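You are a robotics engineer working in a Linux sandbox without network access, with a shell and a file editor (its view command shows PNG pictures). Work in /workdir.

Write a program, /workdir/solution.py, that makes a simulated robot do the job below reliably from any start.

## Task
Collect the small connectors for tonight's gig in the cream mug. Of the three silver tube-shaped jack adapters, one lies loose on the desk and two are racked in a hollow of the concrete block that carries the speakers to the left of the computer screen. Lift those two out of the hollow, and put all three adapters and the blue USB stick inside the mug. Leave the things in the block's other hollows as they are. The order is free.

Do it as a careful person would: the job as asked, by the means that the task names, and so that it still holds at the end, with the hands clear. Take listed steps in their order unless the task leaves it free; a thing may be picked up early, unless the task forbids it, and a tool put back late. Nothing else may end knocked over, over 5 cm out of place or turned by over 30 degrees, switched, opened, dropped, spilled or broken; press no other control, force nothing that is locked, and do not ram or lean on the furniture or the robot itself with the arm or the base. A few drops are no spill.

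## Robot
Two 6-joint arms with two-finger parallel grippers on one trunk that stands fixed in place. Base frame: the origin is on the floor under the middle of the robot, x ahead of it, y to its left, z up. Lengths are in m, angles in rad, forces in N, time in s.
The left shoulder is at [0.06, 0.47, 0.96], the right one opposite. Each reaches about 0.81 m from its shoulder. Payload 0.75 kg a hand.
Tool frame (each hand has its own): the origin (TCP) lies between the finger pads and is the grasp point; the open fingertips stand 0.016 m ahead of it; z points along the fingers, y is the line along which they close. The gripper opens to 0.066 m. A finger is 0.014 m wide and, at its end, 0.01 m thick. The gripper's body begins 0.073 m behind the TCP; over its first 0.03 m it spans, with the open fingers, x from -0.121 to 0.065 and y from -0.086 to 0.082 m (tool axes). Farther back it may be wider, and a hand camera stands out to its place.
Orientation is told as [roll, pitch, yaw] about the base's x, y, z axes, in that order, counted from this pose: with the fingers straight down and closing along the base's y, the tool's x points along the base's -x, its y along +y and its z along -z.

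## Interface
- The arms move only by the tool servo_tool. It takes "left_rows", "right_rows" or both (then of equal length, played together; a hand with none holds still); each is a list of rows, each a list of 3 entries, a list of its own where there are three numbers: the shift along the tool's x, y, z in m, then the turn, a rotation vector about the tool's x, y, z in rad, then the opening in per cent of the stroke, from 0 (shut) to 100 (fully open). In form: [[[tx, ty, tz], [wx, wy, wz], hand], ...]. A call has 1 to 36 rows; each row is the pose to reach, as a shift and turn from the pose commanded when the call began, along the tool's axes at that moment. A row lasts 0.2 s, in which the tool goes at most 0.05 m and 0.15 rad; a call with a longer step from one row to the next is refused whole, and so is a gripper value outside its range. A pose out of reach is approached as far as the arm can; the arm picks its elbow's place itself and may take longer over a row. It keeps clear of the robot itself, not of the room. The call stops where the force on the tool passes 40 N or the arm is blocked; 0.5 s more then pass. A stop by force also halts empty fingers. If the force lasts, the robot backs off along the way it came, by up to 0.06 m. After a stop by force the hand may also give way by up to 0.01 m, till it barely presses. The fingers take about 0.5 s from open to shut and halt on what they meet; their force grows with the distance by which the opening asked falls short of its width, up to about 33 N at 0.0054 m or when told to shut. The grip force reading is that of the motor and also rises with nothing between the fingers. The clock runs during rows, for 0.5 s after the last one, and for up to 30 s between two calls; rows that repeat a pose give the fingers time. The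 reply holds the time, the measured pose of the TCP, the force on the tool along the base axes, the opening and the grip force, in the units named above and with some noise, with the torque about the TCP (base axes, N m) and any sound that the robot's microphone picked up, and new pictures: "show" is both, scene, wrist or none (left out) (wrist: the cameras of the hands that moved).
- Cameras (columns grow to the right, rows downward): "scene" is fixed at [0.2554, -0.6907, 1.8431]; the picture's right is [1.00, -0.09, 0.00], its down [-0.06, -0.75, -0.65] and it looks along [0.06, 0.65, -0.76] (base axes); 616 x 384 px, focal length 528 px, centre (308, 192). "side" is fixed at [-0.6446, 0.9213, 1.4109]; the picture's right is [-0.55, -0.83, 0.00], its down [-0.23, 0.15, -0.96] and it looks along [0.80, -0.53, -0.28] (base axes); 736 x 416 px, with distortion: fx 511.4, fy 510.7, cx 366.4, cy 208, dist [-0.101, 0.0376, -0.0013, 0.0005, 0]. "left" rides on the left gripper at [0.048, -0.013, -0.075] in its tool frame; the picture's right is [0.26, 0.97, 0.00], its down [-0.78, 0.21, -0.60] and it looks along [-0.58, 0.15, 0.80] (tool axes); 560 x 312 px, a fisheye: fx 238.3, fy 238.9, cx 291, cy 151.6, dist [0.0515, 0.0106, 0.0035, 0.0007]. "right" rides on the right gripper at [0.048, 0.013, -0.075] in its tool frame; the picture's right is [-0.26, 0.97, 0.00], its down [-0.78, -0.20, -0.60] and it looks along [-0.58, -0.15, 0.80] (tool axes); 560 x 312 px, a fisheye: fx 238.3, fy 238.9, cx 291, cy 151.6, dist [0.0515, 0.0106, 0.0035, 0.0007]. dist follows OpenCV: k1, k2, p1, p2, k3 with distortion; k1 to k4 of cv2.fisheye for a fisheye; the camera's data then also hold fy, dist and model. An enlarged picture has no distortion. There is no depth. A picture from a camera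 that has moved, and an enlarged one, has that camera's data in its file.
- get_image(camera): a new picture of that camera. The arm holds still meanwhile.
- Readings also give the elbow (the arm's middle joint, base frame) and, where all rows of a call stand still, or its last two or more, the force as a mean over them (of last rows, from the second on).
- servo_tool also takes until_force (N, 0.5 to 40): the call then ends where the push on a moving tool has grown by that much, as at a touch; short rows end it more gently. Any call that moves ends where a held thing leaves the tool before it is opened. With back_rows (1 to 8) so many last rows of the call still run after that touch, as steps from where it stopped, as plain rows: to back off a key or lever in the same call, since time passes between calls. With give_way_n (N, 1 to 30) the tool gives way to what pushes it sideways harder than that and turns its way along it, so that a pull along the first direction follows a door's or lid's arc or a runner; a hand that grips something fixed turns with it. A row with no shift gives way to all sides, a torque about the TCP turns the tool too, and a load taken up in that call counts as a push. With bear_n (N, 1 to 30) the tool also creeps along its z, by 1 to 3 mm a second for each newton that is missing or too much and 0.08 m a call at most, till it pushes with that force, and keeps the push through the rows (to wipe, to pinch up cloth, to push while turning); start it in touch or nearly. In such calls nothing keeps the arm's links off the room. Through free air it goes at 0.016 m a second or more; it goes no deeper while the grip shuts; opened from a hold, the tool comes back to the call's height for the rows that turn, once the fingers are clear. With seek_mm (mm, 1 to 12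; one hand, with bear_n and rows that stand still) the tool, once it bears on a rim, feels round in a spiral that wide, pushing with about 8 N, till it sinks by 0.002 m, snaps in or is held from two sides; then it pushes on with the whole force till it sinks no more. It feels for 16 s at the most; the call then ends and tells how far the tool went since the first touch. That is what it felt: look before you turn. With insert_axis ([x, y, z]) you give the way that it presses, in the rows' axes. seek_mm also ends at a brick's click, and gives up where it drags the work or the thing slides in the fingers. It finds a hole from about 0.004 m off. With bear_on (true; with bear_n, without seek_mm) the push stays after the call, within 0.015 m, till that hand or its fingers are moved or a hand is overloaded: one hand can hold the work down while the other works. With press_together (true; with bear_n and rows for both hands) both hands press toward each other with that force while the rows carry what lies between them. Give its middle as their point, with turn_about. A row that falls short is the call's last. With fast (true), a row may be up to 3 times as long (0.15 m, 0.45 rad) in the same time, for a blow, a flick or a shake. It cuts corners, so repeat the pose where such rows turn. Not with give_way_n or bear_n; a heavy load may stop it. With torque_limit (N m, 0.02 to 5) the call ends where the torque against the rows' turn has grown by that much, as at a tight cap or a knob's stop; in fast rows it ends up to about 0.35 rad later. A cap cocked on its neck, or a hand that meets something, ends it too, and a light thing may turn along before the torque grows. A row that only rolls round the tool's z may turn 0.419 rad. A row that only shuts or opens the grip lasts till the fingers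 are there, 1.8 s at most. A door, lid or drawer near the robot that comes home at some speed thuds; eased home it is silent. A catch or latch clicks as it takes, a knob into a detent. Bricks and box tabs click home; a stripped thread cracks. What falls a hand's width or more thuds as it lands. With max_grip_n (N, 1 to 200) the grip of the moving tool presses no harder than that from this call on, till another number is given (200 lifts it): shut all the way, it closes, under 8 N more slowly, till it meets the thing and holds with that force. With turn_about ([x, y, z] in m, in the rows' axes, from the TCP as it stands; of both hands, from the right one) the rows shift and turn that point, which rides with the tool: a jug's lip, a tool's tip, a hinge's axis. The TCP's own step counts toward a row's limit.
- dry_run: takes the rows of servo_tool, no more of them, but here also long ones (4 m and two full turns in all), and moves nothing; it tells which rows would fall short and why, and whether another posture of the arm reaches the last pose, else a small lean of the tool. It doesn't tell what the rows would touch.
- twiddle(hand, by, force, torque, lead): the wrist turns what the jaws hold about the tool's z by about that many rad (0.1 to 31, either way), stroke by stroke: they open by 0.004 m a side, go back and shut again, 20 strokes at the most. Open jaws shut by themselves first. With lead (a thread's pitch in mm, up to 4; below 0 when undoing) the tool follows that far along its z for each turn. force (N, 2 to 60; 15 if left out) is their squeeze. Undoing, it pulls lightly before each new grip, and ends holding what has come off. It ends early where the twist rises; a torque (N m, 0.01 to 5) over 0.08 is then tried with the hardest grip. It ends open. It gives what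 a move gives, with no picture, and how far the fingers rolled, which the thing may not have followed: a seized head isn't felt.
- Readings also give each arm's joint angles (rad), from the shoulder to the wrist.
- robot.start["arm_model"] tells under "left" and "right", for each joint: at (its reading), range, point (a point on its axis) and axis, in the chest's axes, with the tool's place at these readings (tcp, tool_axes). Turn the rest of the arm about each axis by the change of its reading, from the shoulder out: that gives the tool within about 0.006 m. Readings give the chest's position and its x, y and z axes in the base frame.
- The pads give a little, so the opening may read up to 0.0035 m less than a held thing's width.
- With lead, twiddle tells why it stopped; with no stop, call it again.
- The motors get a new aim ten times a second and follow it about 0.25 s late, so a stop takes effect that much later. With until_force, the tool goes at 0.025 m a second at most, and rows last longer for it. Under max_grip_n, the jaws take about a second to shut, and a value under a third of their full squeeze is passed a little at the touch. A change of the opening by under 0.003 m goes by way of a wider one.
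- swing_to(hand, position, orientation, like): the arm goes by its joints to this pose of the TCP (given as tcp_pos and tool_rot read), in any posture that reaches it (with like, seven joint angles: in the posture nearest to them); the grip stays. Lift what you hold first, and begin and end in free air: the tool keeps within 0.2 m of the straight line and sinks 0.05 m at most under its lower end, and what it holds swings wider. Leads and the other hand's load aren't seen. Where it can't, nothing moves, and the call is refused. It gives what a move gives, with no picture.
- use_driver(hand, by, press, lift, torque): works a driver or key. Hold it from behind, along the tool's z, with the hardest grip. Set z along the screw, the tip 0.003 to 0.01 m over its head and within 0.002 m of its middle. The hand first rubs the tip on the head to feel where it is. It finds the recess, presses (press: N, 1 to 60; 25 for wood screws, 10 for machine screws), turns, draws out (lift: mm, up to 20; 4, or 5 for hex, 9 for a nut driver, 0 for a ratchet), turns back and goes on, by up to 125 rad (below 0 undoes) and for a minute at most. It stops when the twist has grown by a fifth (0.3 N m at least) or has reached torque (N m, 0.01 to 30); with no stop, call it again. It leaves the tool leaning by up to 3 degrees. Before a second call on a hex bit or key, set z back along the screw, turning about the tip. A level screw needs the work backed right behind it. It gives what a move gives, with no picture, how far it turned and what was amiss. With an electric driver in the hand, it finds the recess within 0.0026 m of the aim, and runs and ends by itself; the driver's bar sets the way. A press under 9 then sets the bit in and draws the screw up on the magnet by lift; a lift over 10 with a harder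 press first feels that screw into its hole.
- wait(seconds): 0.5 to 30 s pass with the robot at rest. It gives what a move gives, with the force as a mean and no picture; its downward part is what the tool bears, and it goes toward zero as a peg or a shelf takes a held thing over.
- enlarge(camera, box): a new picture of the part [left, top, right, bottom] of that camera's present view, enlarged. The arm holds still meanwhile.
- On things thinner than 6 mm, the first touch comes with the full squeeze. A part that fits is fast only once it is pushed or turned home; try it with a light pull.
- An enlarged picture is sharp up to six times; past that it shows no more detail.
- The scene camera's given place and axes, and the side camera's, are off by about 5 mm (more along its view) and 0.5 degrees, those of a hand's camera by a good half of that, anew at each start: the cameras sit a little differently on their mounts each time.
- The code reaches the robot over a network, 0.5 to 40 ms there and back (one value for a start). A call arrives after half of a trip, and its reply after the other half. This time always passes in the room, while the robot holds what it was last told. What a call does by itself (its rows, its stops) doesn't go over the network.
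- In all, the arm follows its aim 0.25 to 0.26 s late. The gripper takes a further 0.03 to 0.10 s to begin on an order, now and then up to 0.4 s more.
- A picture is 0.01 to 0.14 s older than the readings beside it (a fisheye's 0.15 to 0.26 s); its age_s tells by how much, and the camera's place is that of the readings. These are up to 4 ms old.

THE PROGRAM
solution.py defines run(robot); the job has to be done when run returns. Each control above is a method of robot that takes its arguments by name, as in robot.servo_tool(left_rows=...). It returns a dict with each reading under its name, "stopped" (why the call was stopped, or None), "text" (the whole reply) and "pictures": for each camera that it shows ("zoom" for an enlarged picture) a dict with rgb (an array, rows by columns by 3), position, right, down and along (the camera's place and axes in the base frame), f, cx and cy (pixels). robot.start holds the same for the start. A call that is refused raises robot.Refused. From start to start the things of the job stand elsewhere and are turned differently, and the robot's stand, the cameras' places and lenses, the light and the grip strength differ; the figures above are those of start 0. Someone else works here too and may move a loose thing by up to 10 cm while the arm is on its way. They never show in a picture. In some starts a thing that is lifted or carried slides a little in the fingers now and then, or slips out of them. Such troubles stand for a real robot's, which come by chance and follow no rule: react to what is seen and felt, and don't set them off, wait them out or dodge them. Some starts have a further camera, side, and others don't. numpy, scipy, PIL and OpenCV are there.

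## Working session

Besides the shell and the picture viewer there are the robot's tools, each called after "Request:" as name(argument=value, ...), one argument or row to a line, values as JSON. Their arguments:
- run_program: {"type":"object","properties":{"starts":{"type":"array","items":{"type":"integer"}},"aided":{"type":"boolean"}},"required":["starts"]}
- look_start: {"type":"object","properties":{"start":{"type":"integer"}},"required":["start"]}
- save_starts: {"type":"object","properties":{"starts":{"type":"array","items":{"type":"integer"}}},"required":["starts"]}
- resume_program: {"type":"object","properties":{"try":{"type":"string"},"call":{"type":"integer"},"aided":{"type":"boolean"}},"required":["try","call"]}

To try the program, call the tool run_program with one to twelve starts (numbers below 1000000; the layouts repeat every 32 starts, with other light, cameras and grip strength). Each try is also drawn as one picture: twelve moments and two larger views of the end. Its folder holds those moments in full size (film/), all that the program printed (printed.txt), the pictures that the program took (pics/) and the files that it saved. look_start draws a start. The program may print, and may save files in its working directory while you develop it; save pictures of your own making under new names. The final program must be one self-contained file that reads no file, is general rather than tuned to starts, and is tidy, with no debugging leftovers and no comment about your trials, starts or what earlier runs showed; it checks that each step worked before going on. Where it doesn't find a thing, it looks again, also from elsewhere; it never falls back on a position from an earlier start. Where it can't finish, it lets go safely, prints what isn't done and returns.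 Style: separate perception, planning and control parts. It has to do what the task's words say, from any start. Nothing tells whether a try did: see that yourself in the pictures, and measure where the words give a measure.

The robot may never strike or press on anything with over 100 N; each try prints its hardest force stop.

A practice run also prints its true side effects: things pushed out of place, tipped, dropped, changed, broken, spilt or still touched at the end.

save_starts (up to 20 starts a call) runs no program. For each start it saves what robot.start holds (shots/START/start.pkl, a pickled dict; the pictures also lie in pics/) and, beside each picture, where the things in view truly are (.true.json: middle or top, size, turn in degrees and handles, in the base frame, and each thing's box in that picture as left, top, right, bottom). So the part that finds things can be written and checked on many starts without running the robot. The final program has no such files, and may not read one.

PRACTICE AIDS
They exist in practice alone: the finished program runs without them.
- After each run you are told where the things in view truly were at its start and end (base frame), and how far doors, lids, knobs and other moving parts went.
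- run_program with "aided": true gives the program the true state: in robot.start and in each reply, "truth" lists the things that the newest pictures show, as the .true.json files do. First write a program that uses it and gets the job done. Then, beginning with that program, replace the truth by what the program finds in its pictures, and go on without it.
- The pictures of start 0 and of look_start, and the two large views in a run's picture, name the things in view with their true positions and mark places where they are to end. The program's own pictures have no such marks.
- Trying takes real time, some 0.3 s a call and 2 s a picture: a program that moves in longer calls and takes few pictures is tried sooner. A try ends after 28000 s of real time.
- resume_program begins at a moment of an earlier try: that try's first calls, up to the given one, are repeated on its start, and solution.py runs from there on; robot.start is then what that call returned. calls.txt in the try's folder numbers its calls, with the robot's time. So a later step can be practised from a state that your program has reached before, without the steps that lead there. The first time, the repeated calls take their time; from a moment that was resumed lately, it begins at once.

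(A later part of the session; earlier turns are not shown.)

```bash
cd /workdir; cat src/40_planning.py src/50_control.py
```

```text
# =============================================================================
# Planning
# =============================================================================

class Setback(Exception):
    """A step did not work, but may when it is tried again."""


class Room:
    """The workplace as last seen: the block with the furniture round it, the desk and the mug."""

    def __init__(self, block):
        self.block, self.mug = block, None

    @property
    def frame(self):
        return level_pose(self.block[:3, 3], heading_of(self.block[:3, 0]) - BLOCK_SKEW)

    @property
    def desk(self):
        return self.block[2, 3] + DESK_LEVEL

    def spot(self, ahead, left):
        return place(self.frame, (ahead, left, DESK_LEVEL))

    def from_furniture(self, points, pieces=FURNITURE):
        local = place(inverse(self.frame), points)
        return np.min([box_distance(local @ turn(skew * Z), *corners) for skew, *corners in pieces], axis=0)

    def from_mug(self, points):
        if self.mug is None:
            return np.ones(points.shape[:-1])
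        local = place(inverse(self.mug), points)
        body = corner_distance(np.linalg.norm(local[..., :2], axis=-1) - MUG_RADIUS, local[..., 2] - MUG_HEIGHT)
        return np.minimum(body, box_distance(local, *HANDLE_BOX))

    def near_clearance(self, points):
        """The gap to the mug, or to the furniture, whose place is known less well."""
        return min(self.from_mug(points).min(), self.from_furniture(points).min() - 0.012)

    def travel_clearance(self, points):
        """The gap to the furniture and to a mug that may stand anywhere on the desk."""
        return min(points[:, 2].min() - self.desk - MUG_HEIGHT, self.from_furniture(points).min())

    def in_sight(self, camera, points):
        lines = np.linspace(points, camera, 30)
        return min(self.from_mug(lines).min(), self.from_furniture(lines).min()) > 0

    def on_desk(self, points):
        local = place(inverse(self.frame), points)
        return (local[:, 0] > DESK_CORNER[0]).all() and (local[:, 1] < DESK_CORNER[1]).all()


# --- reach and routes --------------------------------------------------------

EASY_LOW = np.array([-2.8, -1.6, 0.72, -2.9, 0.2, -2.9])      # joint angles that leave room for corrections
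EASY_HIGH = np.array([2.8, 1.15, 2.9, 2.9, 2.05, 2.9])
LINK = 0.04 * np.vstack([np.eye(3), -np.eye(3)])
DETOURS = ((0, 0), (0.1, 0), (0.2, 0), (0.2, 0.2), (0.35, 0.1), (0.35, 0.35), (0.5, 0.3))   # shoulder up, elbow in


def within_reach(tool):
    joints = joint_angles(tool)
    return joints is not None and (joints > EASY_LOW).all() and (joints < EASY_HIGH).all()


def strain(*tools):
    """A cost for a stretched arm, whose friction reads as a force on the hand."""
    return (max(1.0 - min(joint_angles(tool)[2] for tool in tools), 0) / 0.2) ** 2


def arm_cloud(joints, hand):
    """Points of the forearm and of a hand, given in its tool frame."""
    elbow, wrist, tool = arm_points(joints)
    return np.vstack([place(tool, hand), (np.linspace(wrist, elbow, 6)[:, None] + LINK).reshape(-1, 3)])


def cloud_at(tool, hand):
    return arm_cloud(joint_angles(tool), hand)


def backed(tool, distance):
    return tool @ pose(-distance * Z)


def lowest(tool, points):
    return place(tool, points)[:, 2].min()


def backed_up_to(tool, hand, level):
    """The pose drawn back along the fingers until all of the hand is above a level."""
    return backed(tool, max(level - lowest(tool, hand), 0) / -tool[2, 2])


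def joint_line(start, end):
    """Joint angles from start to end, close enough for one row each."""
    count = int(np.abs(end - start) @ [0.5, 0.4, 0.35, 0.2, 0.2, 0.15] / 0.05) + 3
    return np.linspace(start, end, count + 1)


def plan_route(room, start, goal, hand):
    """Joint angles from start to goal, with as small a detour as keeps the arm clear."""
    line = joint_line(start, goal)
    arch = np.sin(np.linspace(0, np.pi, len(line)))
    routes = []
    for up, inward in DETOURS:
        route = line + np.outer(arch, [0, -up, inward, 0, 0, 0])
        gaps = np.array([room.travel_clearance(arm_cloud(joints, hand)) for joints in route])
        spare = (gaps - np.linspace(*np.minimum(gaps[[0, -1]], 0.035), len(line))).min()
        if spare > -0.004:
            return route
        routes.append((spare, route))
    spare, route = max(routes, key=lambda pair: pair[0])
    if spare < -0.02:
        raise Setback("there is no free route")
    return route


def plan_view(room, spot, side=0.0):
    """A hand pose from which the camera looks steeply down on a spot; side turns it round the spot."""
    hand, towards = hand_points(STROKE), heading_of(spot - SHOULDER["left"]) + side
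    options = lattice(span(-75, 75, 15) * DEG, span(30, 100, 10) * DEG, (0.24, 0.3))
    for swing, dip, distance in sorted(options, key=lambda o: 0.5 * abs(o[0]) + abs(o[1] - 90 * DEG) + o[2]):
        axes = pointing(towards + swing, dip)
        tool = pose(spot - distance * axes @ FREE_SIGHT, axes) @ pose(-CAMERA)
        if (within_reach(tool) and room.travel_clearance(cloud_at(tool, hand)) > 0.03
                and room.from_furniture(np.linspace(place(tool, CAMERA), spot, 20)[:-3]).min() > 0):
            return tool
    return None


# --- on the desk -------------------------------------------------------------

TRAVEL_HEIGHT = MUG_HEIGHT + 0.03


@dataclasses.dataclass
class Grasp:
    """The hand's pose in the frame of a connector or of the block, its opening and the room it has."""
    tool: np.ndarray
    opening: float
    gap: float


def stand_off(tool, hand):
    """Where the approach to a grasp on the desk begins."""
    return backed_up_to(tool, hand, lowest(tool, hand) + TRAVEL_HEIGHT)


def approach_gap(room, tool, hand, least=-np.inf):
    """The narrowest gap on the approach to a grasp; the check ends at the first one under least."""
    gap = np.inf
    for step in straight_line(tool, stand_off(tool, hand), 0.025, first=True):
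        gap = min(gap, room.near_clearance(cloud_at(step, hand)) if within_reach(step) else -1)
        if gap <= least:
            break
    return gap


def plan_desk_grasp(room, connector):
    """A grasp that is approached along the fingers, as square and as well seen as the room allows.

    A skewed grasp turns the connector as the fingers close; in a leaning one a finger stands higher.
    """
    shape = connector.shape
    desk = connector.pose[2, 3] - shape.height / 2
    options = lattice((0, np.pi), span(-45, 45, 15) * DEG, span(40, 130, 5) * DEG, span(-12, 12, 4) * DEG,
                      shape.grips, (0.018, 0.01))
    back, skew, dip, lean, grip, play = options.T
    axes = turn(np.outer(skew, Z)) @ turn(np.outer(lean, X)) @ turn(np.outer(back, Z)) @ turn(np.outer(np.pi / 2 + dip, Y))
    openings = np.round(shape.width / np.cos(skew) + 0.012 * np.abs(np.tan(skew)) + play, 3)
    costs = (0.5 * np.arccos(-(axes @ unit(TIP - CAMERA))[:, 2]) + 0.3 * np.arccos(-axes[:, 2, 2])
             + 1.5 * np.abs(skew) + 3 * skew ** 2 + ((shape.width + 0.01) * lean / 0.004) ** 2
             + 30 * np.abs(grip - shape.grips[0]) + 40 * (play.max() - play))
    best, best_cost = None, np.inf
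    for option in np.argsort(costs):
        if costs[option] >= best_cost:
            break
        hand = hand_points(openings[option])
        tool = connector.pose @ pose(grip[option] * X, axes[option]) @ pose(-TIP)
        tool = backed(tool, (desk - lowest(tool, fingers(openings[option]))) / -tool[2, 2])
        ends = tool, stand_off(tool, hand)
        if lowest(tool, HAND_BODY) < desk + 0.008 or not all(map(within_reach, ends)):
            continue
        cost = costs[option] + strain(*ends)
        if cost < best_cost:
            least = max(0.016 - 0.007 * np.sqrt(best_cost - cost), 0)
            gap = approach_gap(room, tool, hand, least)
            if gap > least:
                best = Grasp(inverse(connector.pose) @ tool, openings[option], gap)
                best_cost = cost + (max(0.016 - gap, 0) / 0.007) ** 2
    if best is None:
        raise Setback(f"the hand has no room at the {shape.name}")
    return best


def as_held(connector, hand):
    """A lying connector in the tool frame, once the fingers have centred and squared it."""
    along = unit(np.cross(hand[:3, 1], Z))
    along *= np.sign(along @ connector.pose[:3, 0])
    grip = place(hand, TIP)
    start = grip - along * ((grip - connector.at(0)) @ connector.pose[:3, 0])
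    lying = level_pose(np.r_[start[:2], connector.pose[2, 3]], heading_of(along))
    return Connector(connector.shape, lying).seen_from(hand)


# --- in the mug --------------------------------------------------------------

RELEASE_PLAY = 0.005
MUG_ROOM = MUG_BORE - 0.006     # the radius within which hand and connector may go down
MUG_KEEP_FREE = 0.035           # the height that the connectors in the mug may take up


def plan_release(room, hand, held, start):
    """The hand's pose, as a shift from the mug's foot, that takes the held connector deepest in."""
    centres = lattice(*[span(-0.03, 0.03, 0.002)] * 2)
    towards, options = heading_of(room.mug[:3, 3] - SHOULDER["left"]), []
    for dip in span(40, 130, 10) * DEG:
        axes = pointing(0, dip)
        points, load = hand @ axes.T, held.points() @ axes.T
        outside = np.linalg.norm(points[:, :2] - centres[:, None], axis=-1) > MUG_ROOM
        rims = np.minimum(np.where(outside, points[:, 2], 1).min(1) - 0.008, load[:, 2].min() + MUG_HEIGHT - MUG_KEEP_FREE)
        best = np.argmax(rims - 0.05 * np.linalg.norm(centres - load[:, :2].mean(0), axis=1))
        depth = rims[best] - load[:, 2].mean()
        if depth > 0.004:
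            entry = pose(-np.r_[centres[best], rims[best] - MUG_HEIGHT], axes)
            options += [(depth, level_pose((0, 0, 0), towards + swing) @ entry) for swing in span(-180, 165, 15) * DEG]
    best, best_cost = None, np.inf
    for depth, entry in options:
        way = release_way(room.mug, entry, hand)
        if all(map(within_reach, way)):
            gap = min(room.from_furniture(cloud_at(step, hand)).min() for step in way)
            cost = (-40 * depth + 0.2 * np.abs(joint_angles(way[0]) - start).sum()
                    + 100 * max(0.03 - gap, 0) + strain(*way))
            if gap > 0.012 and cost < best_cost:
                best, best_cost = entry, cost
    if best is None:
        raise Setback("the hand cannot get into the mug")
    return best


def release_way(mug, entry, hand):
    """The poses on the way into the mug: in view of it, just over its rim, and inside."""
    inside, rim = shifted(entry, mug[:3, 3]), mug[2, 3] + MUG_HEIGHT
    over = shifted(inside, (rim + 0.012 - lowest(inside, hand)) * Z)
    return backed_up_to(over, hand, rim + 0.05), over, inside


# --- in the hollow (poses in the block's frame) ------------------------------

def block_clearance(points):
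    """The room that points in the block's frame have at the adapters' hollow.

    A gap in front of the block counts threefold, since nothing has to slide along there.
    """
    inside, before = -box_distance(points, *HOLLOW_ROOM), -3 * points[..., 0]
    both = np.hypot(np.maximum(inside, 0), np.maximum(before, 0))
    return np.where(both > 0, both, np.maximum(inside, before))


def hand_at(spot, dip, yaw=0.0, point=HEEL):
    """The pose that brings a point of the hand, its heel unless told otherwise, to a spot."""
    return pose(spot, pointing(yaw, dip)) @ pose(-point)


AMPLE_GAP = 0.003


def raised(tool, hand):
    """The pose, lifted off the hollow's floor as far as its roof allows."""
    points = place(tool, hand)
    top = points[points[:, 0] > 0, 2].max(initial=0)
    return shifted(tool, np.clip(HOLLOW_ROOM[1][2] - AMPLE_GAP - top, 0, 0.006) * Z)


def best_slant(room, spots, costs, point, opening, dips, best_dip, least_gap, play=lambda yaw: 1):
    """Choose a spot for a point of the hand, and a dip and yaw that leave the fingers room.

    play(yaw) is their gap to what lies between them. Gives the cost and the grasp, or None.
    """
    hand, best = np.vstack([fingers(opening), HAND_BODY[::3]]) - point, (np.inf, None)
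    for dip, yaw in lattice(dips, span(-20, 20, 2) * DEG):
        tool = room.block @ hand_at(spots[0], dip, yaw, point)
        if within_reach(tool):
            points = hand @ pointing(yaw, dip).T
            near = points[points[:, 0] + spots[:, 0].max() > -AMPLE_GAP]
            gaps = np.minimum(block_clearance(spots[:, None] + near).min(1, initial=1), play(yaw))
            totals = costs + 600 * np.maximum(AMPLE_GAP - gaps, 0) + 1.5 * abs(yaw) + abs(dip - best_dip) + strain(tool) / 2
            choice = np.where(gaps > least_gap, totals, np.inf).argmin()
            if gaps[choice] > least_gap and totals[choice] < best[0]:
                best = totals[choice], Grasp(hand_at(spots[choice], dip, yaw, point), opening, gaps[choice])
    return best


def plan_barrel_grasp(room, face, least_bite=0.006, least_gap=0.002):
    """The pose from which the fingers sink round the barrel with this face, or None if they cannot get there."""
    bite, aside = lattice(span(0.012, least_bite, -0.003), span(-0.004, 0.004, 0.001)).T
    spots = np.column_stack([face[0] + bite, face[1] + aside, np.full_like(bite, HOLLOW_FLOOR + AMPLE_GAP)])
    costs = 6000 * (bite.max() - bite) ** 2 + 40 * np.abs(aside)
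    options = []
    for opening in (0.024, 0.02, 0.017):
        def play(yaw):
            return (opening - ADAPTER.width) / 2 - np.maximum(np.abs(aside), np.abs(aside - bite * np.tan(yaw)))

        options.append(best_slant(room, spots, costs, HEEL, opening, span(0, 24, 3) * DEG, 18 * DEG, least_gap, play))
    return min(options, key=lambda pair: pair[0])[1]


HOOK_OVERHANG = 0.0105      # how far the adapter that is to be the hook is laid over the edge
HOOK_BITE = 0.009
HOOK_OVER, HOOK_DOWN = 0.0125, 0.005    # the height of the hook's tip above the other adapter's axis


def is_hook(held):
    return held.pose[0, 0] > 0.1


def plan_hook_grasp(room, face):
    """The grasp from below that makes the adapter at the edge point downwards from the fingers."""
    opening = 0.022
    for dip in span(-19, -11, 2) * DEG:
        tool = hand_at((min(face[0] + HOOK_BITE, -0.001), face[1], HOLLOW_FLOOR), dip)
        if within_reach(room.block @ tool):
            cloud = cloud_at(room.block @ tool, hand_points(opening))
            gap = min(room.from_mug(cloud).min(), room.from_furniture(cloud, FURNITURE[1:]).min())
            if gap > 0.004:
                return Grasp(tool, opening, gap)
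    raise Setback("the hand has no room below the hollow")


def plan_hook_stroke(room, held, opening, face, aside, lower):
    """The poses over a deep barrel, down behind its shoulder, and drawn to the front."""
    tip, behind = held.at(ADAPTER.length - 0.002), span(0.012, -0.008, -0.001)
    spots = np.r_[face[:2], AXIS_HEIGHT] + [ADAPTER.body_length, aside, 0] + np.outer(behind, X)
    costs, dips = 3 * ((behind[0] - behind) / 0.008) ** 2, span(-10, 6, 1) * DEG
    (_, over), (_, down) = (best_slant(room, spots + height * Z, costs, tip, opening, dips, 0, gap)
                            for height, gap in ((HOOK_OVER, 0.003), (HOOK_DOWN - lower, 0.001)))
    if over is None or down is None:
        raise Setback("an adapter lies too deep in the hollow")
    return over.tool, down.tool, shifted(down.tool, (0.036 - place(down.tool, tip)[0], 0, -0.001))


# =============================================================================
# Control
# =============================================================================

ROW_TIME = 0.2
EMPTY = 0.003       # shut fingers that read less than this hold nothing


class Arm:
    """One arm, steered by its joints so that their sag and friction can be made up for.

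    A driven joint stops short of its command by its sag and by its friction band.
    Both come from a model of the load, with a part that is learnt while moving.
    """

    SETTLED = np.array([0.0012, 0.0015, 0.002, 0.004, 0.003, 0.006])
    MOST_LEARNT = np.array([0.02, 0.008])

    def __init__(self, robot, side):
        self.robot, self.side = robot, side
        self.learnt = np.zeros((6, 2))
        self.doubt = np.tile(np.diag([0.005, 0.002]) ** 2, (6, 1, 1))
        self.held = None
        self.read(robot.start)
        self.grip = 100.0 * min(self.opening / STROKE, 1.0)
        self.synchronise()

    def read(self, reply):
        angles = reply[self.side + "_tool_rot"]
        self.tool = pose(reply[self.side + "_tcp_pos"], Rotation.from_euler("xyz", angles).as_matrix() @ FINGERS_DOWN)
        self.joint_readings = reply[self.side + "_joint angles"]
        self.joints = joint_angles(self.tool, self.side)
        if self.joints is None:
            self.joints = np.delete(self.joint_readings, 2)
        self.opening = reply[self.side + "_opening"]

    def hand(self):
        """Points of the hand and of what it holds, in the tool frame."""
        return np.vstack([hand_points(self.opening)] + ([self.held.points()] if self.held else []))

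    def synchronise(self):
        """Command the pose that the hand has, so that the command is known exactly."""
        self.driven = np.zeros(6)
        self.command = self.command_for(self.joints, 0)
        angles = Rotation.from_matrix(self.command[:3, :3] @ FINGERS_DOWN).as_euler("xyz")
        with contextlib.suppress(self.robot.Refused):
            self.read(self.robot.swing_to(hand=self.side, position=self.command[:3, 3].tolist(),
                                          orientation=angles.tolist(), like=list(self.joint_readings)))

    def command_for(self, joints, driven):
        """The pose to command so that joints driven one way (or 0: at rest) come to these angles."""
        _, wrist, tool = arm_points(joints, self.side)
        lever = np.hypot(*((wrist + tool[:3, 3]) / 2 - SHOULDER[self.side])[:2])
        sag = self.learnt[:, 0] + [0, 0.008 - 0.068 * lever, -0.006, 0, 0, 0]
        band = self.learnt[:, 1] + [0.002, 0.003 + 0.033 * lever, 0.006, 0.003, 0.003, 0.002]
        return tool_pose(joints + sag + driven * band, self.side)

    def learn(self, short, distance):
        """Update each driven joint's sag and band from how far it fell short (a Kalman step)."""
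        self.doubt[:, 0, 0] += (0.0005 + 0.015 * min(distance, 0.5)) ** 2
        for joint in np.flatnonzero(self.driven):
            effect = np.array([1, self.driven[joint]])
            gain = self.doubt[joint] @ effect / (effect @ self.doubt[joint] @ effect + 0.002 ** 2)
            self.learnt[joint] = np.clip(self.learnt[joint] + gain * short[joint], -self.MOST_LEARNT, self.MOST_LEARNT)
            self.doubt[joint] += np.diag([0, 0.0003 ** 2]) - np.outer(gain, effect @ self.doubt[joint])

    def send(self, commands):
        """Play tool poses as rows."""
        for first in range(0, len(commands), 36):
            part = commands[first:first + 36]
            steps = [inverse(self.command) @ command for command in part]
            rows = [[step[:3, 3].tolist(), turn_vector(step[:3, :3]).tolist(), self.grip] for step in steps]
            reply = self.robot.servo_tool(**{self.side + "_rows": rows})
            self.command = part[-1]
            self.read(reply)
            halted = reply["stopped"] or "out of reach" in reply["text"]
            if halted:
                self.synchronise()
            if self.held and self.opening < EMPTY:
                lost, self.held = self.held, None
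                raise Setback(f"the {lost.shape.name} has slipped out of the fingers")
            if halted:
                raise Setback(reply["stopped"] or "a pose is out of reach")

    def follow(self, path, free=True):
        """Drive through joint angles.

        A free move, one without a touch, is learnt from and ends with the joints eased
        into the middle of their friction bands, where they do not creep.
        """
        start = reached = self.joints
        commands = [self.command]
        for joints in path:
            change = joints - reached
            self.driven = np.where(np.abs(change) > self.SETTLED, np.sign(change), self.driven)
            if len(commands) == 1:
                commands.append(self.command_for(start, self.driven))
            reached = np.where(change * self.driven > 0, joints, reached)
            commands.append(self.command_for(reached, self.driven))
        commands += [commands[-1]] * 2
        if free:
            commands.append(self.command_for(reached, 0))
        self.send(in_rows(commands))
        if free:
            self.learn(reached - self.joints, np.abs(reached - start).max())
            self.driven = np.zeros(6)

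    def settle(self, target, within):
        """Correct what is left of a move, unless something is in the way."""
        goal, learnt, misses = self.solve(target), self.learnt.copy(), []
        for _ in range(4):
            miss = inverse(self.tool) @ target
            misses.append(max(np.linalg.norm(place(miss, TIP) - TIP), np.linalg.norm(turn_vector(miss[:3, :3])) / 20))
            if misses[-1] < within:
                return
            if len(misses) > 2 and misses[-1] > 0.7 * misses[-3]:
                self.learnt = learnt
                return
            self.follow([goal])

    def solve(self, target):
        joints = joint_angles(target, self.side)
        if joints is None or (joints < JOINT_LOW).any() or (joints > JOINT_HIGH).any():
            raise Setback("a pose is out of reach")
        return joints

    def travel(self, target, room=None):
        """Go to a pose by the joints, round the room's obstacles if they are known."""
        goal = self.solve(target)
        self.follow((plan_route(room, self.joints, goal, self.hand()) if room else joint_line(self.joints, goal))[1:])
        self.settle(target, 0.005)

    def move(self, target, speed=0.05, within=0.0008):
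        """Go to a pose in a straight line."""
        self.follow(self.line_to(target, speed))
        self.settle(target, within)

    def press(self, target, speed=0.015):
        """Go towards a pose in a straight line, as far as the soft joints push."""
        self.follow(self.line_to(target, speed), free=False)

    def line_to(self, target, speed):
        path = np.array([self.solve(step) for step in straight_line(self.tool, target, speed * ROW_TIME)])
        if np.abs(np.diff(path, axis=0, prepend=[self.joints])).max() > 0.8:
            raise Setback("the wrist would have to flip")
        return path

    def touch_down(self, farthest):
        """Go on along the fingers in small steps until the hand is held up; gives the level of the touch."""
        start, hand = self.tool, self.hand()
        level = lowest(start, hand)
        for depth in np.arange(0.003, farthest, 0.003):
            goal, before = backed(start, depth / start[2, 2]), level
            self.press(goal)
            level = lowest(self.tool, hand)
            if level - lowest(goal, hand) > 0.0035 and before - level < 0.0012:
                return level
        raise Setback("the fingers did not meet the desk")

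    def set_opening(self, opening):
        self.grip = float(np.clip(100 * opening / STROKE, 0, 100))
        self.send([self.command] * 3)

    def feels_something(self):
        """Shut the fingers and tell whether something is between them."""
        self.set_opening(0)
        return self.opening > EMPTY

    def release(self, opening):
        self.held = None
        self.set_opening(opening)


def in_rows(poses):
    """The poses after the first, with more between them where a step is too long for one row."""
    return [step for start, end in zip(poses, poses[1:]) for step in straight_line(start, end, 0.045, 0.14)]


class Eyes:
    """The camera on the working hand."""

    def __init__(self, robot, arm):
        self.robot, self.arm = robot, arm
        self.mount = np.eye(4)
        self.wide = None

    def view_of(self, picture):
        return View(picture, self.arm.tool, self.arm.opening, self.mount, self.arm.held)

    def look(self):
        self.wide = self.view_of(self.robot.get_image(camera="left")["pictures"]["left"])
        return self.wide

    def look_closely(self, points):
        """An enlarged picture round these points."""
        size = self.wide.size
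        pixels = self.wide.pixels(place(self.wide.hand @ inverse(self.arm.tool), points))
        half = np.clip(np.ptp(pixels, axis=0).max() / 2, size[0] / 12, size.min() / 2)
        middle = np.clip((pixels.min(0) + pixels.max(0)) / 2, half, size - half)
        box = [int(edge) for edge in np.r_[middle - half, middle + half]]
        return self.view_of(self.robot.enlarge(camera="left", box=box)["pictures"]["zoom"])
```

```bash
cd /workdir; cat src/60_job.py
```

```text
# =============================================================================
# The job
# =============================================================================

PARKED = pose((0.2, -0.55, 1.15), FINGERS_DOWN)
CALIBRATION_POSES = [pose((0.3, 0.55, 1.1), pointing(heading * DEG, dip * DEG))
                     for heading, dip in ((55, 28), (75, 40), (30, 60))]
SURVEY_POSES = [pose(position, pointing(heading * DEG, 25 * DEG)) for position, heading in
                (((0.33, 0.25, 1.08), 10), ((0.33, 0.45, 1.08), 15), ((0.3, 0.1, 1.1), 25), ((0.33, 0.65, 1.1), 10))]
DESK_SPOTS = (      # in the workplace's frame: ahead, left, and the side to look from
    (-0.15, -0.19, 0), (-0.17, -0.03, 0), (-0.06, -0.13, 0.5), (-0.18, -0.33, 0), (-0.06, -0.28, -0.5),
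    (-0.15, -0.19, 0.9), (-0.15, -0.19, -0.9))
HOLLOW_VIEWPOINTS = ((-0.06, 0.038, 0.03), (-0.06, -0.033, 0.03), (-0.055, 0.0, 0.02))
HOOK_STROKES = (    # aside, lower
    (0, 0), (0, 0.0015), (0.003, 0.0015), (-0.003, 0.0015), (0, 0.003), (0.005, 0.003), (-0.005, 0.003))
SIGHT_DEPTH = 0.038     # with the fingers deeper in, the camera is too close to the block
MOST_TRIES = 5


class Job:
    def __init__(self, robot):
        self.robot = robot
        self.arm = Arm(robot, "left")
        self.eyes = Eyes(robot, self.arm)
        self.room = None
        self.mug_known = False
        self.way_out = None
        self.wanted = {ADAPTER: 3, STICK: 1}
        self.strokes = list(HOOK_STROKES)

    # --- the order of work ---------------------------------------------------

    def run(self):
        preparations = self.park_other_arm, self.calibrate, self.locate_block, self.locate_mug
        if all(self.persist(step) for step in preparations):
            self.collect()
        if self.arm.held:
            self.persist(self.put_down)
        self.persist(self.stand_clear)
        missing = [f"{count} x {shape.name}" for shape, count in self.wanted.items() if count]
        print("Not seen to go into the mug: " + ", ".join(missing) if missing else "All four connectors are in the mug.")

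    def collect(self):
        """Empty the hollow and the desk; go round again for what has gone astray."""
        sources = [self.fetch_racked] + [functools.partial(self.fetch_loose, shape) for shape in self.wanted]
        for _ in range(3):
            for fetch in sources:
                for _ in range(MOST_TRIES):
                    self.persist(fetch)
                    if not self.arm.held:
                        break
                    self.persist(self.deliver)
                    if self.arm.held:
                        return
            if not any(self.wanted.values()):
                return

    def persist(self, step):
        """Try a step until it works, and tell whether it did."""
        for _ in range(MOST_TRIES):
            try:
                step()
                return True
            except (Setback, self.robot.Refused) as setback:
                print(f"Setback: {setback}")
                with contextlib.suppress(Setback, self.robot.Refused):
                    self.back_out()
        return False

    def back_out(self):
        if self.way_out:
            self.way_out()
            self.way_out = None

    def go(self, target):
        self.back_out()
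        self.arm.travel(target, self.room)

    def grip(self, connector, frame=np.eye(4)):
        """Shut the fingers on a connector whose pose is given in that frame."""
        shape, before = connector.shape, self.arm.opening
        if not self.arm.feels_something() or self.arm.opening > shape.width + 0.007:
            self.arm.set_opening(before)
            raise Setback(f"the fingers did not get the {shape.name}")
        self.arm.held = as_held(connector, inverse(frame) @ self.arm.tool)

    # --- getting ready, and ending -------------------------------------------

    def park_other_arm(self):
        Arm(self.robot, "right").travel(PARKED)

    def calibrate(self):
        for tool in CALIBRATION_POSES:
            self.arm.travel(tool)
            self.arm.set_opening(STROKE)
            self.eyes.mount = np.eye(4)
            round_tips = lattice((-0.015, 0.015), (-0.04, 0.04), (0, -0.015))
            views = [self.eyes.look(), self.eyes.look_closely(place(self.arm.tool, TIP + round_tips))]
            self.arm.set_opening(0.022)
            views.append(self.eyes.look_closely(place(self.arm.tool, TIP + 0.6 * round_tips)))
            self.eyes.mount, merit = find_mount(views)
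            if merit > 0.55:
                return
        raise Setback("the camera does not make out the fingers")

    def locate_block(self):
        for tool in SURVEY_POSES:
            self.arm.travel(tool)
            self.arm.set_opening(STROKE)
            block, merit = find_block(self.eyes.look())
            if merit > 0.6:
                self.room = Room(block)
                return
        raise Setback("the concrete block was not found")

    def put_down(self):
        """Lay what the hand holds on the desk, away from the mug."""
        spots = [self.room.spot(-0.19, left) for left in (-0.08, -0.19, -0.3)]
        spot = max(spots, key=lambda spot: min(self.room.from_mug(spot), 0.15))
        tool = hand_at(spot, 65 * DEG, heading_of(spot - SHOULDER["left"]))
        above = backed_up_to(tool, self.arm.hand(), self.room.desk + TRAVEL_HEIGHT)
        self.go(above)
        self.way_out = functools.partial(self.arm.move, above, 0.1, 0.005)
        self.arm.move(backed_up_to(tool, self.arm.hand(), self.room.desk + 0.025), 0.1, 0.003)
        with contextlib.suppress(Setback):
            self.arm.touch_down(0.07)
        self.arm.release(self.arm.opening + 0.015)

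    def stand_clear(self):
        self.go(SURVEY_POSES[0])

    # --- the hollow ----------------------------------------------------------

    def fetch_racked(self):
        """Take an adapter out of the hollow; if another lies too deep, pull that one forward with it."""
        while self.wanted[ADAPTER]:
            faces = self.look_into_hollow()
            deep = [face for face in faces[0 if self.arm.held else 1:]
                    if self.strokes and not plan_barrel_grasp(self.room, face)]
            if faces and not self.arm.held:
                at_edge = faces[0][0] < -0.75 * HOOK_OVERHANG
                self.take_barrel(faces[0], plan_hook_grasp(self.room, faces[0]) if deep and at_edge
                                 else plan_barrel_grasp(self.room, faces[0]) or plan_barrel_grasp(self.room, faces[0], 0.003, 0))
            if not deep:
                return
            if is_hook(self.arm.held):
                self.pull_forward(deep[0])
            else:
                self.lay_at_edge()

    def sight_block(self):
        block, merit = follow_block(self.eyes.look(), self.room.block)
        if merit < 0.6:
            raise Setback("the block's hollows were not recognised")
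        self.room.block = block

    def steer(self, target, within=0.001):
        """Bring the hand to a pose in the block's frame, by eye."""
        for _ in range(3):
            self.arm.move(self.room.block @ target)
            if place(target, HEEL)[0] > SIGHT_DEPTH:
                return
            self.sight_block()
            if np.linalg.norm(place(self.arm.tool, TIP) - place(self.room.block @ target, TIP)) < within:
                return

    def in_block_frame(self):
        return inverse(self.room.block) @ self.arm.tool

    def draw_back(self):
        """Lift the fingers a little and draw them straight out of the hollow."""
        here = self.in_block_frame()
        depth = place(here, HEEL)[0] + 0.05
        if depth > 0.01:
            self.arm.move(self.room.block @ shifted(here, (-min(depth, 0.006), 0, 0.002)), within=0.003)
            self.arm.move(self.room.block @ shifted(here, (-depth, 0, 0.005)), within=0.003)

    def leave_hollow(self):
        self.draw_back()
        self.arm.move(self.room.block @ hand_at((-0.1, -0.025, 0.025), 20 * DEG), 0.12, 0.005)

    def look_into_hollow(self):
        """The faces of the adapters in the hollow, nearest first."""
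        if self.way_out == self.leave_hollow:
            self.draw_back()
        else:
            self.go(self.room.block @ hand_at((-0.13, 0, 0.05), 25 * DEG))
            self.sight_block()
            self.way_out = self.leave_hollow
        if not self.arm.held:
            self.arm.set_opening(STROKE)
        views = []
        for heel in HOLLOW_VIEWPOINTS:
            self.arm.move(self.room.block @ hand_at(heel, 20 * DEG), 0.1, 0.004)
            self.sight_block()
            views.append(self.eyes.look_closely(place(self.room.block, 1.15 * MOUTHS[0])))
            views[-1].block = self.room.block
        return sorted((face for merit, face in find_barrel_faces(views) if merit > 0.42), key=lambda face: face[0])

    def enter(self, target, lead, stops):
        """Steer along the hollow to just above a pose, halting with the leading point at these depths."""
        above, depth = raised(target, self.arm.hand()), place(target, lead)[0]
        for stop in stops + [depth]:
            self.steer(shifted(above, (stop - depth) * X), 0.002)

    def take_barrel(self, face, grasp):
        if grasp is None:
            raise Setback("an adapter lies too deep for the fingers")
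        self.arm.set_opening(grasp.opening)
        self.enter(grasp.tool, HEEL, [min(face[0], 0) - 0.012] + [face[0] - 0.008] * int(face[0] > 0.018))
        self.arm.press(self.room.block @ shifted(grasp.tool, -AMPLE_GAP * Z))
        self.grip(Connector(ADAPTER, pose(np.r_[face[:2], AXIS_HEIGHT])), self.room.block)

    def lay_at_edge(self):
        """Lay the held adapter in the mouth with its barrel overhanging, to be taken again from below."""
        down = pose((-HOOK_OVERHANG, 0, AXIS_HEIGHT)) @ inverse(self.arm.held.pose)
        self.arm.move(self.room.block @ shifted(self.in_block_frame(), 0.003 * Z), within=0.002)
        self.steer(shifted(down, 0.003 * Z))
        self.arm.press(self.room.block @ shifted(down, -0.001 * Z))
        self.arm.release(0.022)

    def pull_forward(self, face):
        """Hook the held adapter's pin behind the barrel with this face, and pull."""
        held = self.arm.held
        over, down, drawn = plan_hook_stroke(self.room, held, self.arm.opening, face, *self.strokes.pop(0))
        self.arm.move(self.room.block @ shifted(self.in_block_frame(), 0.006 * Z), within=0.003)
        self.enter(over, held.at(ADAPTER.length), [0.02, face[0] - 0.005])
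        self.arm.press(self.room.block @ down)
        self.arm.press(self.room.block @ drawn, 0.025)
        self.arm.move(self.room.block @ shifted(drawn, 0.009 * Z), within=0.002)

    # --- the desk ------------------------------------------------------------

    def desk_views(self, spots):
        """Look at these spots of the desk one after the other: yields the spot and the picture."""
        for ahead, left, side in spots:
            spot = self.room.spot(ahead, left)
            tool = plan_view(self.room, spot, side)
            if tool is not None:
                self.go(tool)
                if not self.arm.held:
                    self.arm.set_opening(STROKE)
                yield spot, self.eyes.look()

    def search(self, shape):
        """A connector of this shape on the desk, or None. One look will do if none is missing."""
        if not self.mug_known:
            self.locate_mug()
        for spot, view in self.desk_views(DESK_SPOTS if self.wanted[shape] else DESK_SPOTS[:1]):
            self.note_mug(view)
            for merit, guess in find_connectors(view, shape, spot, 0.16, 0.0015, count=4):
                if merit > 0.3 and self.room.on_desk(guess.points()) and self.room.in_sight(view.camera[:3, 3], guess.middle()):
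                    zoom = self.eyes.look_closely(guess.middle() + circle(0.06))
                    merit, found = find_connectors(zoom, shape, guess.middle() - shape.height / 2 * Z, 0.012, 0.001)[0]
                    if merit > 0.45:
                        return with_plug(zoom, found) if shape.blue else found
        return None

    def sight_connector(self, view, connector, desk, reach):
        """The connector as this picture shows it, lying on a desk at that level."""
        middle, camera = connector.middle(), view.camera[:3, 3]
        level = desk + connector.shape.height / 2
        around = camera + (middle - camera) * (level - camera[2]) / (middle[2] - camera[2])
        merit, found = find_again(view, connector.shape, np.r_[around[:2], desk], reach, heading_of(connector.pose[:3, 0]))
        if merit < 0.3:
            raise Setback(f"the {connector.shape.name} is not where it was")
        return found

    def fetch_loose(self, shape):
        connector = None if self.arm.held else self.search(shape)
        if connector is None:
            return
        desk = connector.pose[2, 3] - shape.height / 2
        for _ in range(3):
            grasp = plan_desk_grasp(self.room, connector)
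            hand = hand_points(grasp.opening)
            self.go(stand_off(connector.pose @ grasp.tool, hand))
            view = self.eyes.look()
            connector = self.sight_connector(view, connector, desk, 0.035)
            self.note_mug(view)
            if approach_gap(self.room, connector.pose @ grasp.tool, hand) > min(grasp.gap - 0.004, 0.006):
                break
        else:
            raise Setback(f"the hand has no room at the {shape.name}")
        self.arm.set_opening(grasp.opening)
        self.way_out = self.rise
        for height in (0.06, 0.025):
            self.arm.move(backed_up_to(connector.pose @ grasp.tool, hand, desk + height), 0.08, 0.002)
            connector = self.sight_connector(self.eyes.look(), connector, desk, 0.015)
        level = desk + 0.014
        for tolerance in (0.004, 0.005, 0.007):
            self.arm.move(backed_up_to(connector.pose @ grasp.tool, hand, level), within=0.001)
            desk = self.arm.touch_down(0.05)
            connector = self.sight_connector(self.eyes.look(), connector, desk, 0.012)
            miss = place(inverse(connector.pose), place(self.arm.tool, TIP)) - place(grasp.tool, TIP)
            if np.abs(miss[:2]).max() < tolerance:
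                break
            level = desk + 0.005
            self.arm.move(backed_up_to(self.arm.tool, hand, level), within=0.003)
        else:
            raise Setback(f"the fingers did not get round the {shape.name}")
        sink = 0.001 + (grasp.opening - shape.width) / 2 * abs(self.arm.tool[2, 1])
        self.arm.press(shifted(self.arm.tool, -sink * Z))
        self.grip(connector)

    def rise(self):
        """Draw back along the fingers to the height for travel."""
        self.arm.move(backed_up_to(self.arm.tool, self.arm.hand(), self.room.desk + TRAVEL_HEIGHT), 0.1, 0.005)

    # --- the mug -------------------------------------------------------------

    def locate_mug(self):
        self.room.mug = None
        for spot, view in self.desk_views(DESK_SPOTS):
            mug, merit = find_mug(view, spot, 0.2)
            if merit > 0.4:
                tool = plan_view(self.room, mug[:3, 3] + 0.04 * Z)
                if tool is not None:
                    self.go(tool)
                    view = self.eyes.look()
                    mug, merit = find_mug(view, mug[:3, 3], 0.12)
            if merit > 0.45:
                self.room.mug, self.mug_known = with_handle(view, mug), True
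                return
        raise Setback("the mug was not found")

    def note_mug(self, view):
        """Update the mug's place if the picture shows it, and tell whether it does."""
        mug, merit = find_mug(view, self.room.mug[:3, 3], 0.13)
        if merit <= 0.45:
            return False
        shift = mug[:3, 3] - self.room.mug[:3, 3]
        if np.linalg.norm(shift[:2]) > 0.04:
            self.mug_known = False
            raise Setback("the mug is not where it was")
        self.room.mug = shifted(self.room.mug, shift)
        return True

    def sight_rim(self):
        mug, merit = find_mug(self.eyes.look(), self.room.mug[:3, 3], 0.02, (0,))
        if merit < 0.3:
            raise Setback("the mug's rim was not recognised")
        self.room.mug = pose(mug[:3, 3], self.room.mug[:3, :3])

    def deliver(self):
        """Lower the held connector into the mug and let it go there."""
        self.back_out()
        held = self.arm.held
        if not held:
            return
        if not self.mug_known:
            self.locate_mug()
        opening = max(self.arm.opening, held.shape.width) + RELEASE_PLAY
        hand = np.vstack([hand_points(opening), held.points()])
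        entry = plan_release(self.room, hand, held, self.arm.joints)
        self.go(release_way(self.room.mug, entry, hand)[0])
        if not self.note_mug(self.eyes.look()):
            self.mug_known = False
            raise Setback("the mug is not in view")
        self.way_out = self.rise
        self.arm.move(release_way(self.room.mug, entry, hand)[1], 0.08, 0.002)
        self.sight_rim()
        _, over, inside = release_way(self.room.mug, entry, hand)
        self.arm.move(over, within=0.001)
        self.way_out = functools.partial(self.arm.move, shifted(over, 0.02 * Z), 0.1, 0.005)
        self.arm.move(inside, within=0.002)
        if np.linalg.norm(self.arm.tool[:3, 3] - inside[:3, 3]) > 0.007:
            raise Setback("the hand did not get into the mug")
        self.arm.release(opening)
        self.back_out()
        if self.arm.feels_something():
            self.arm.held = held
            raise Setback(f"the {held.shape.name} is still in the fingers")
        self.wanted[held.shape] = max(self.wanted[held.shape] - 1, 0)
        print(f"A {held.shape.name} is in the mug.")


def run(robot):
    Job(robot).run()
```

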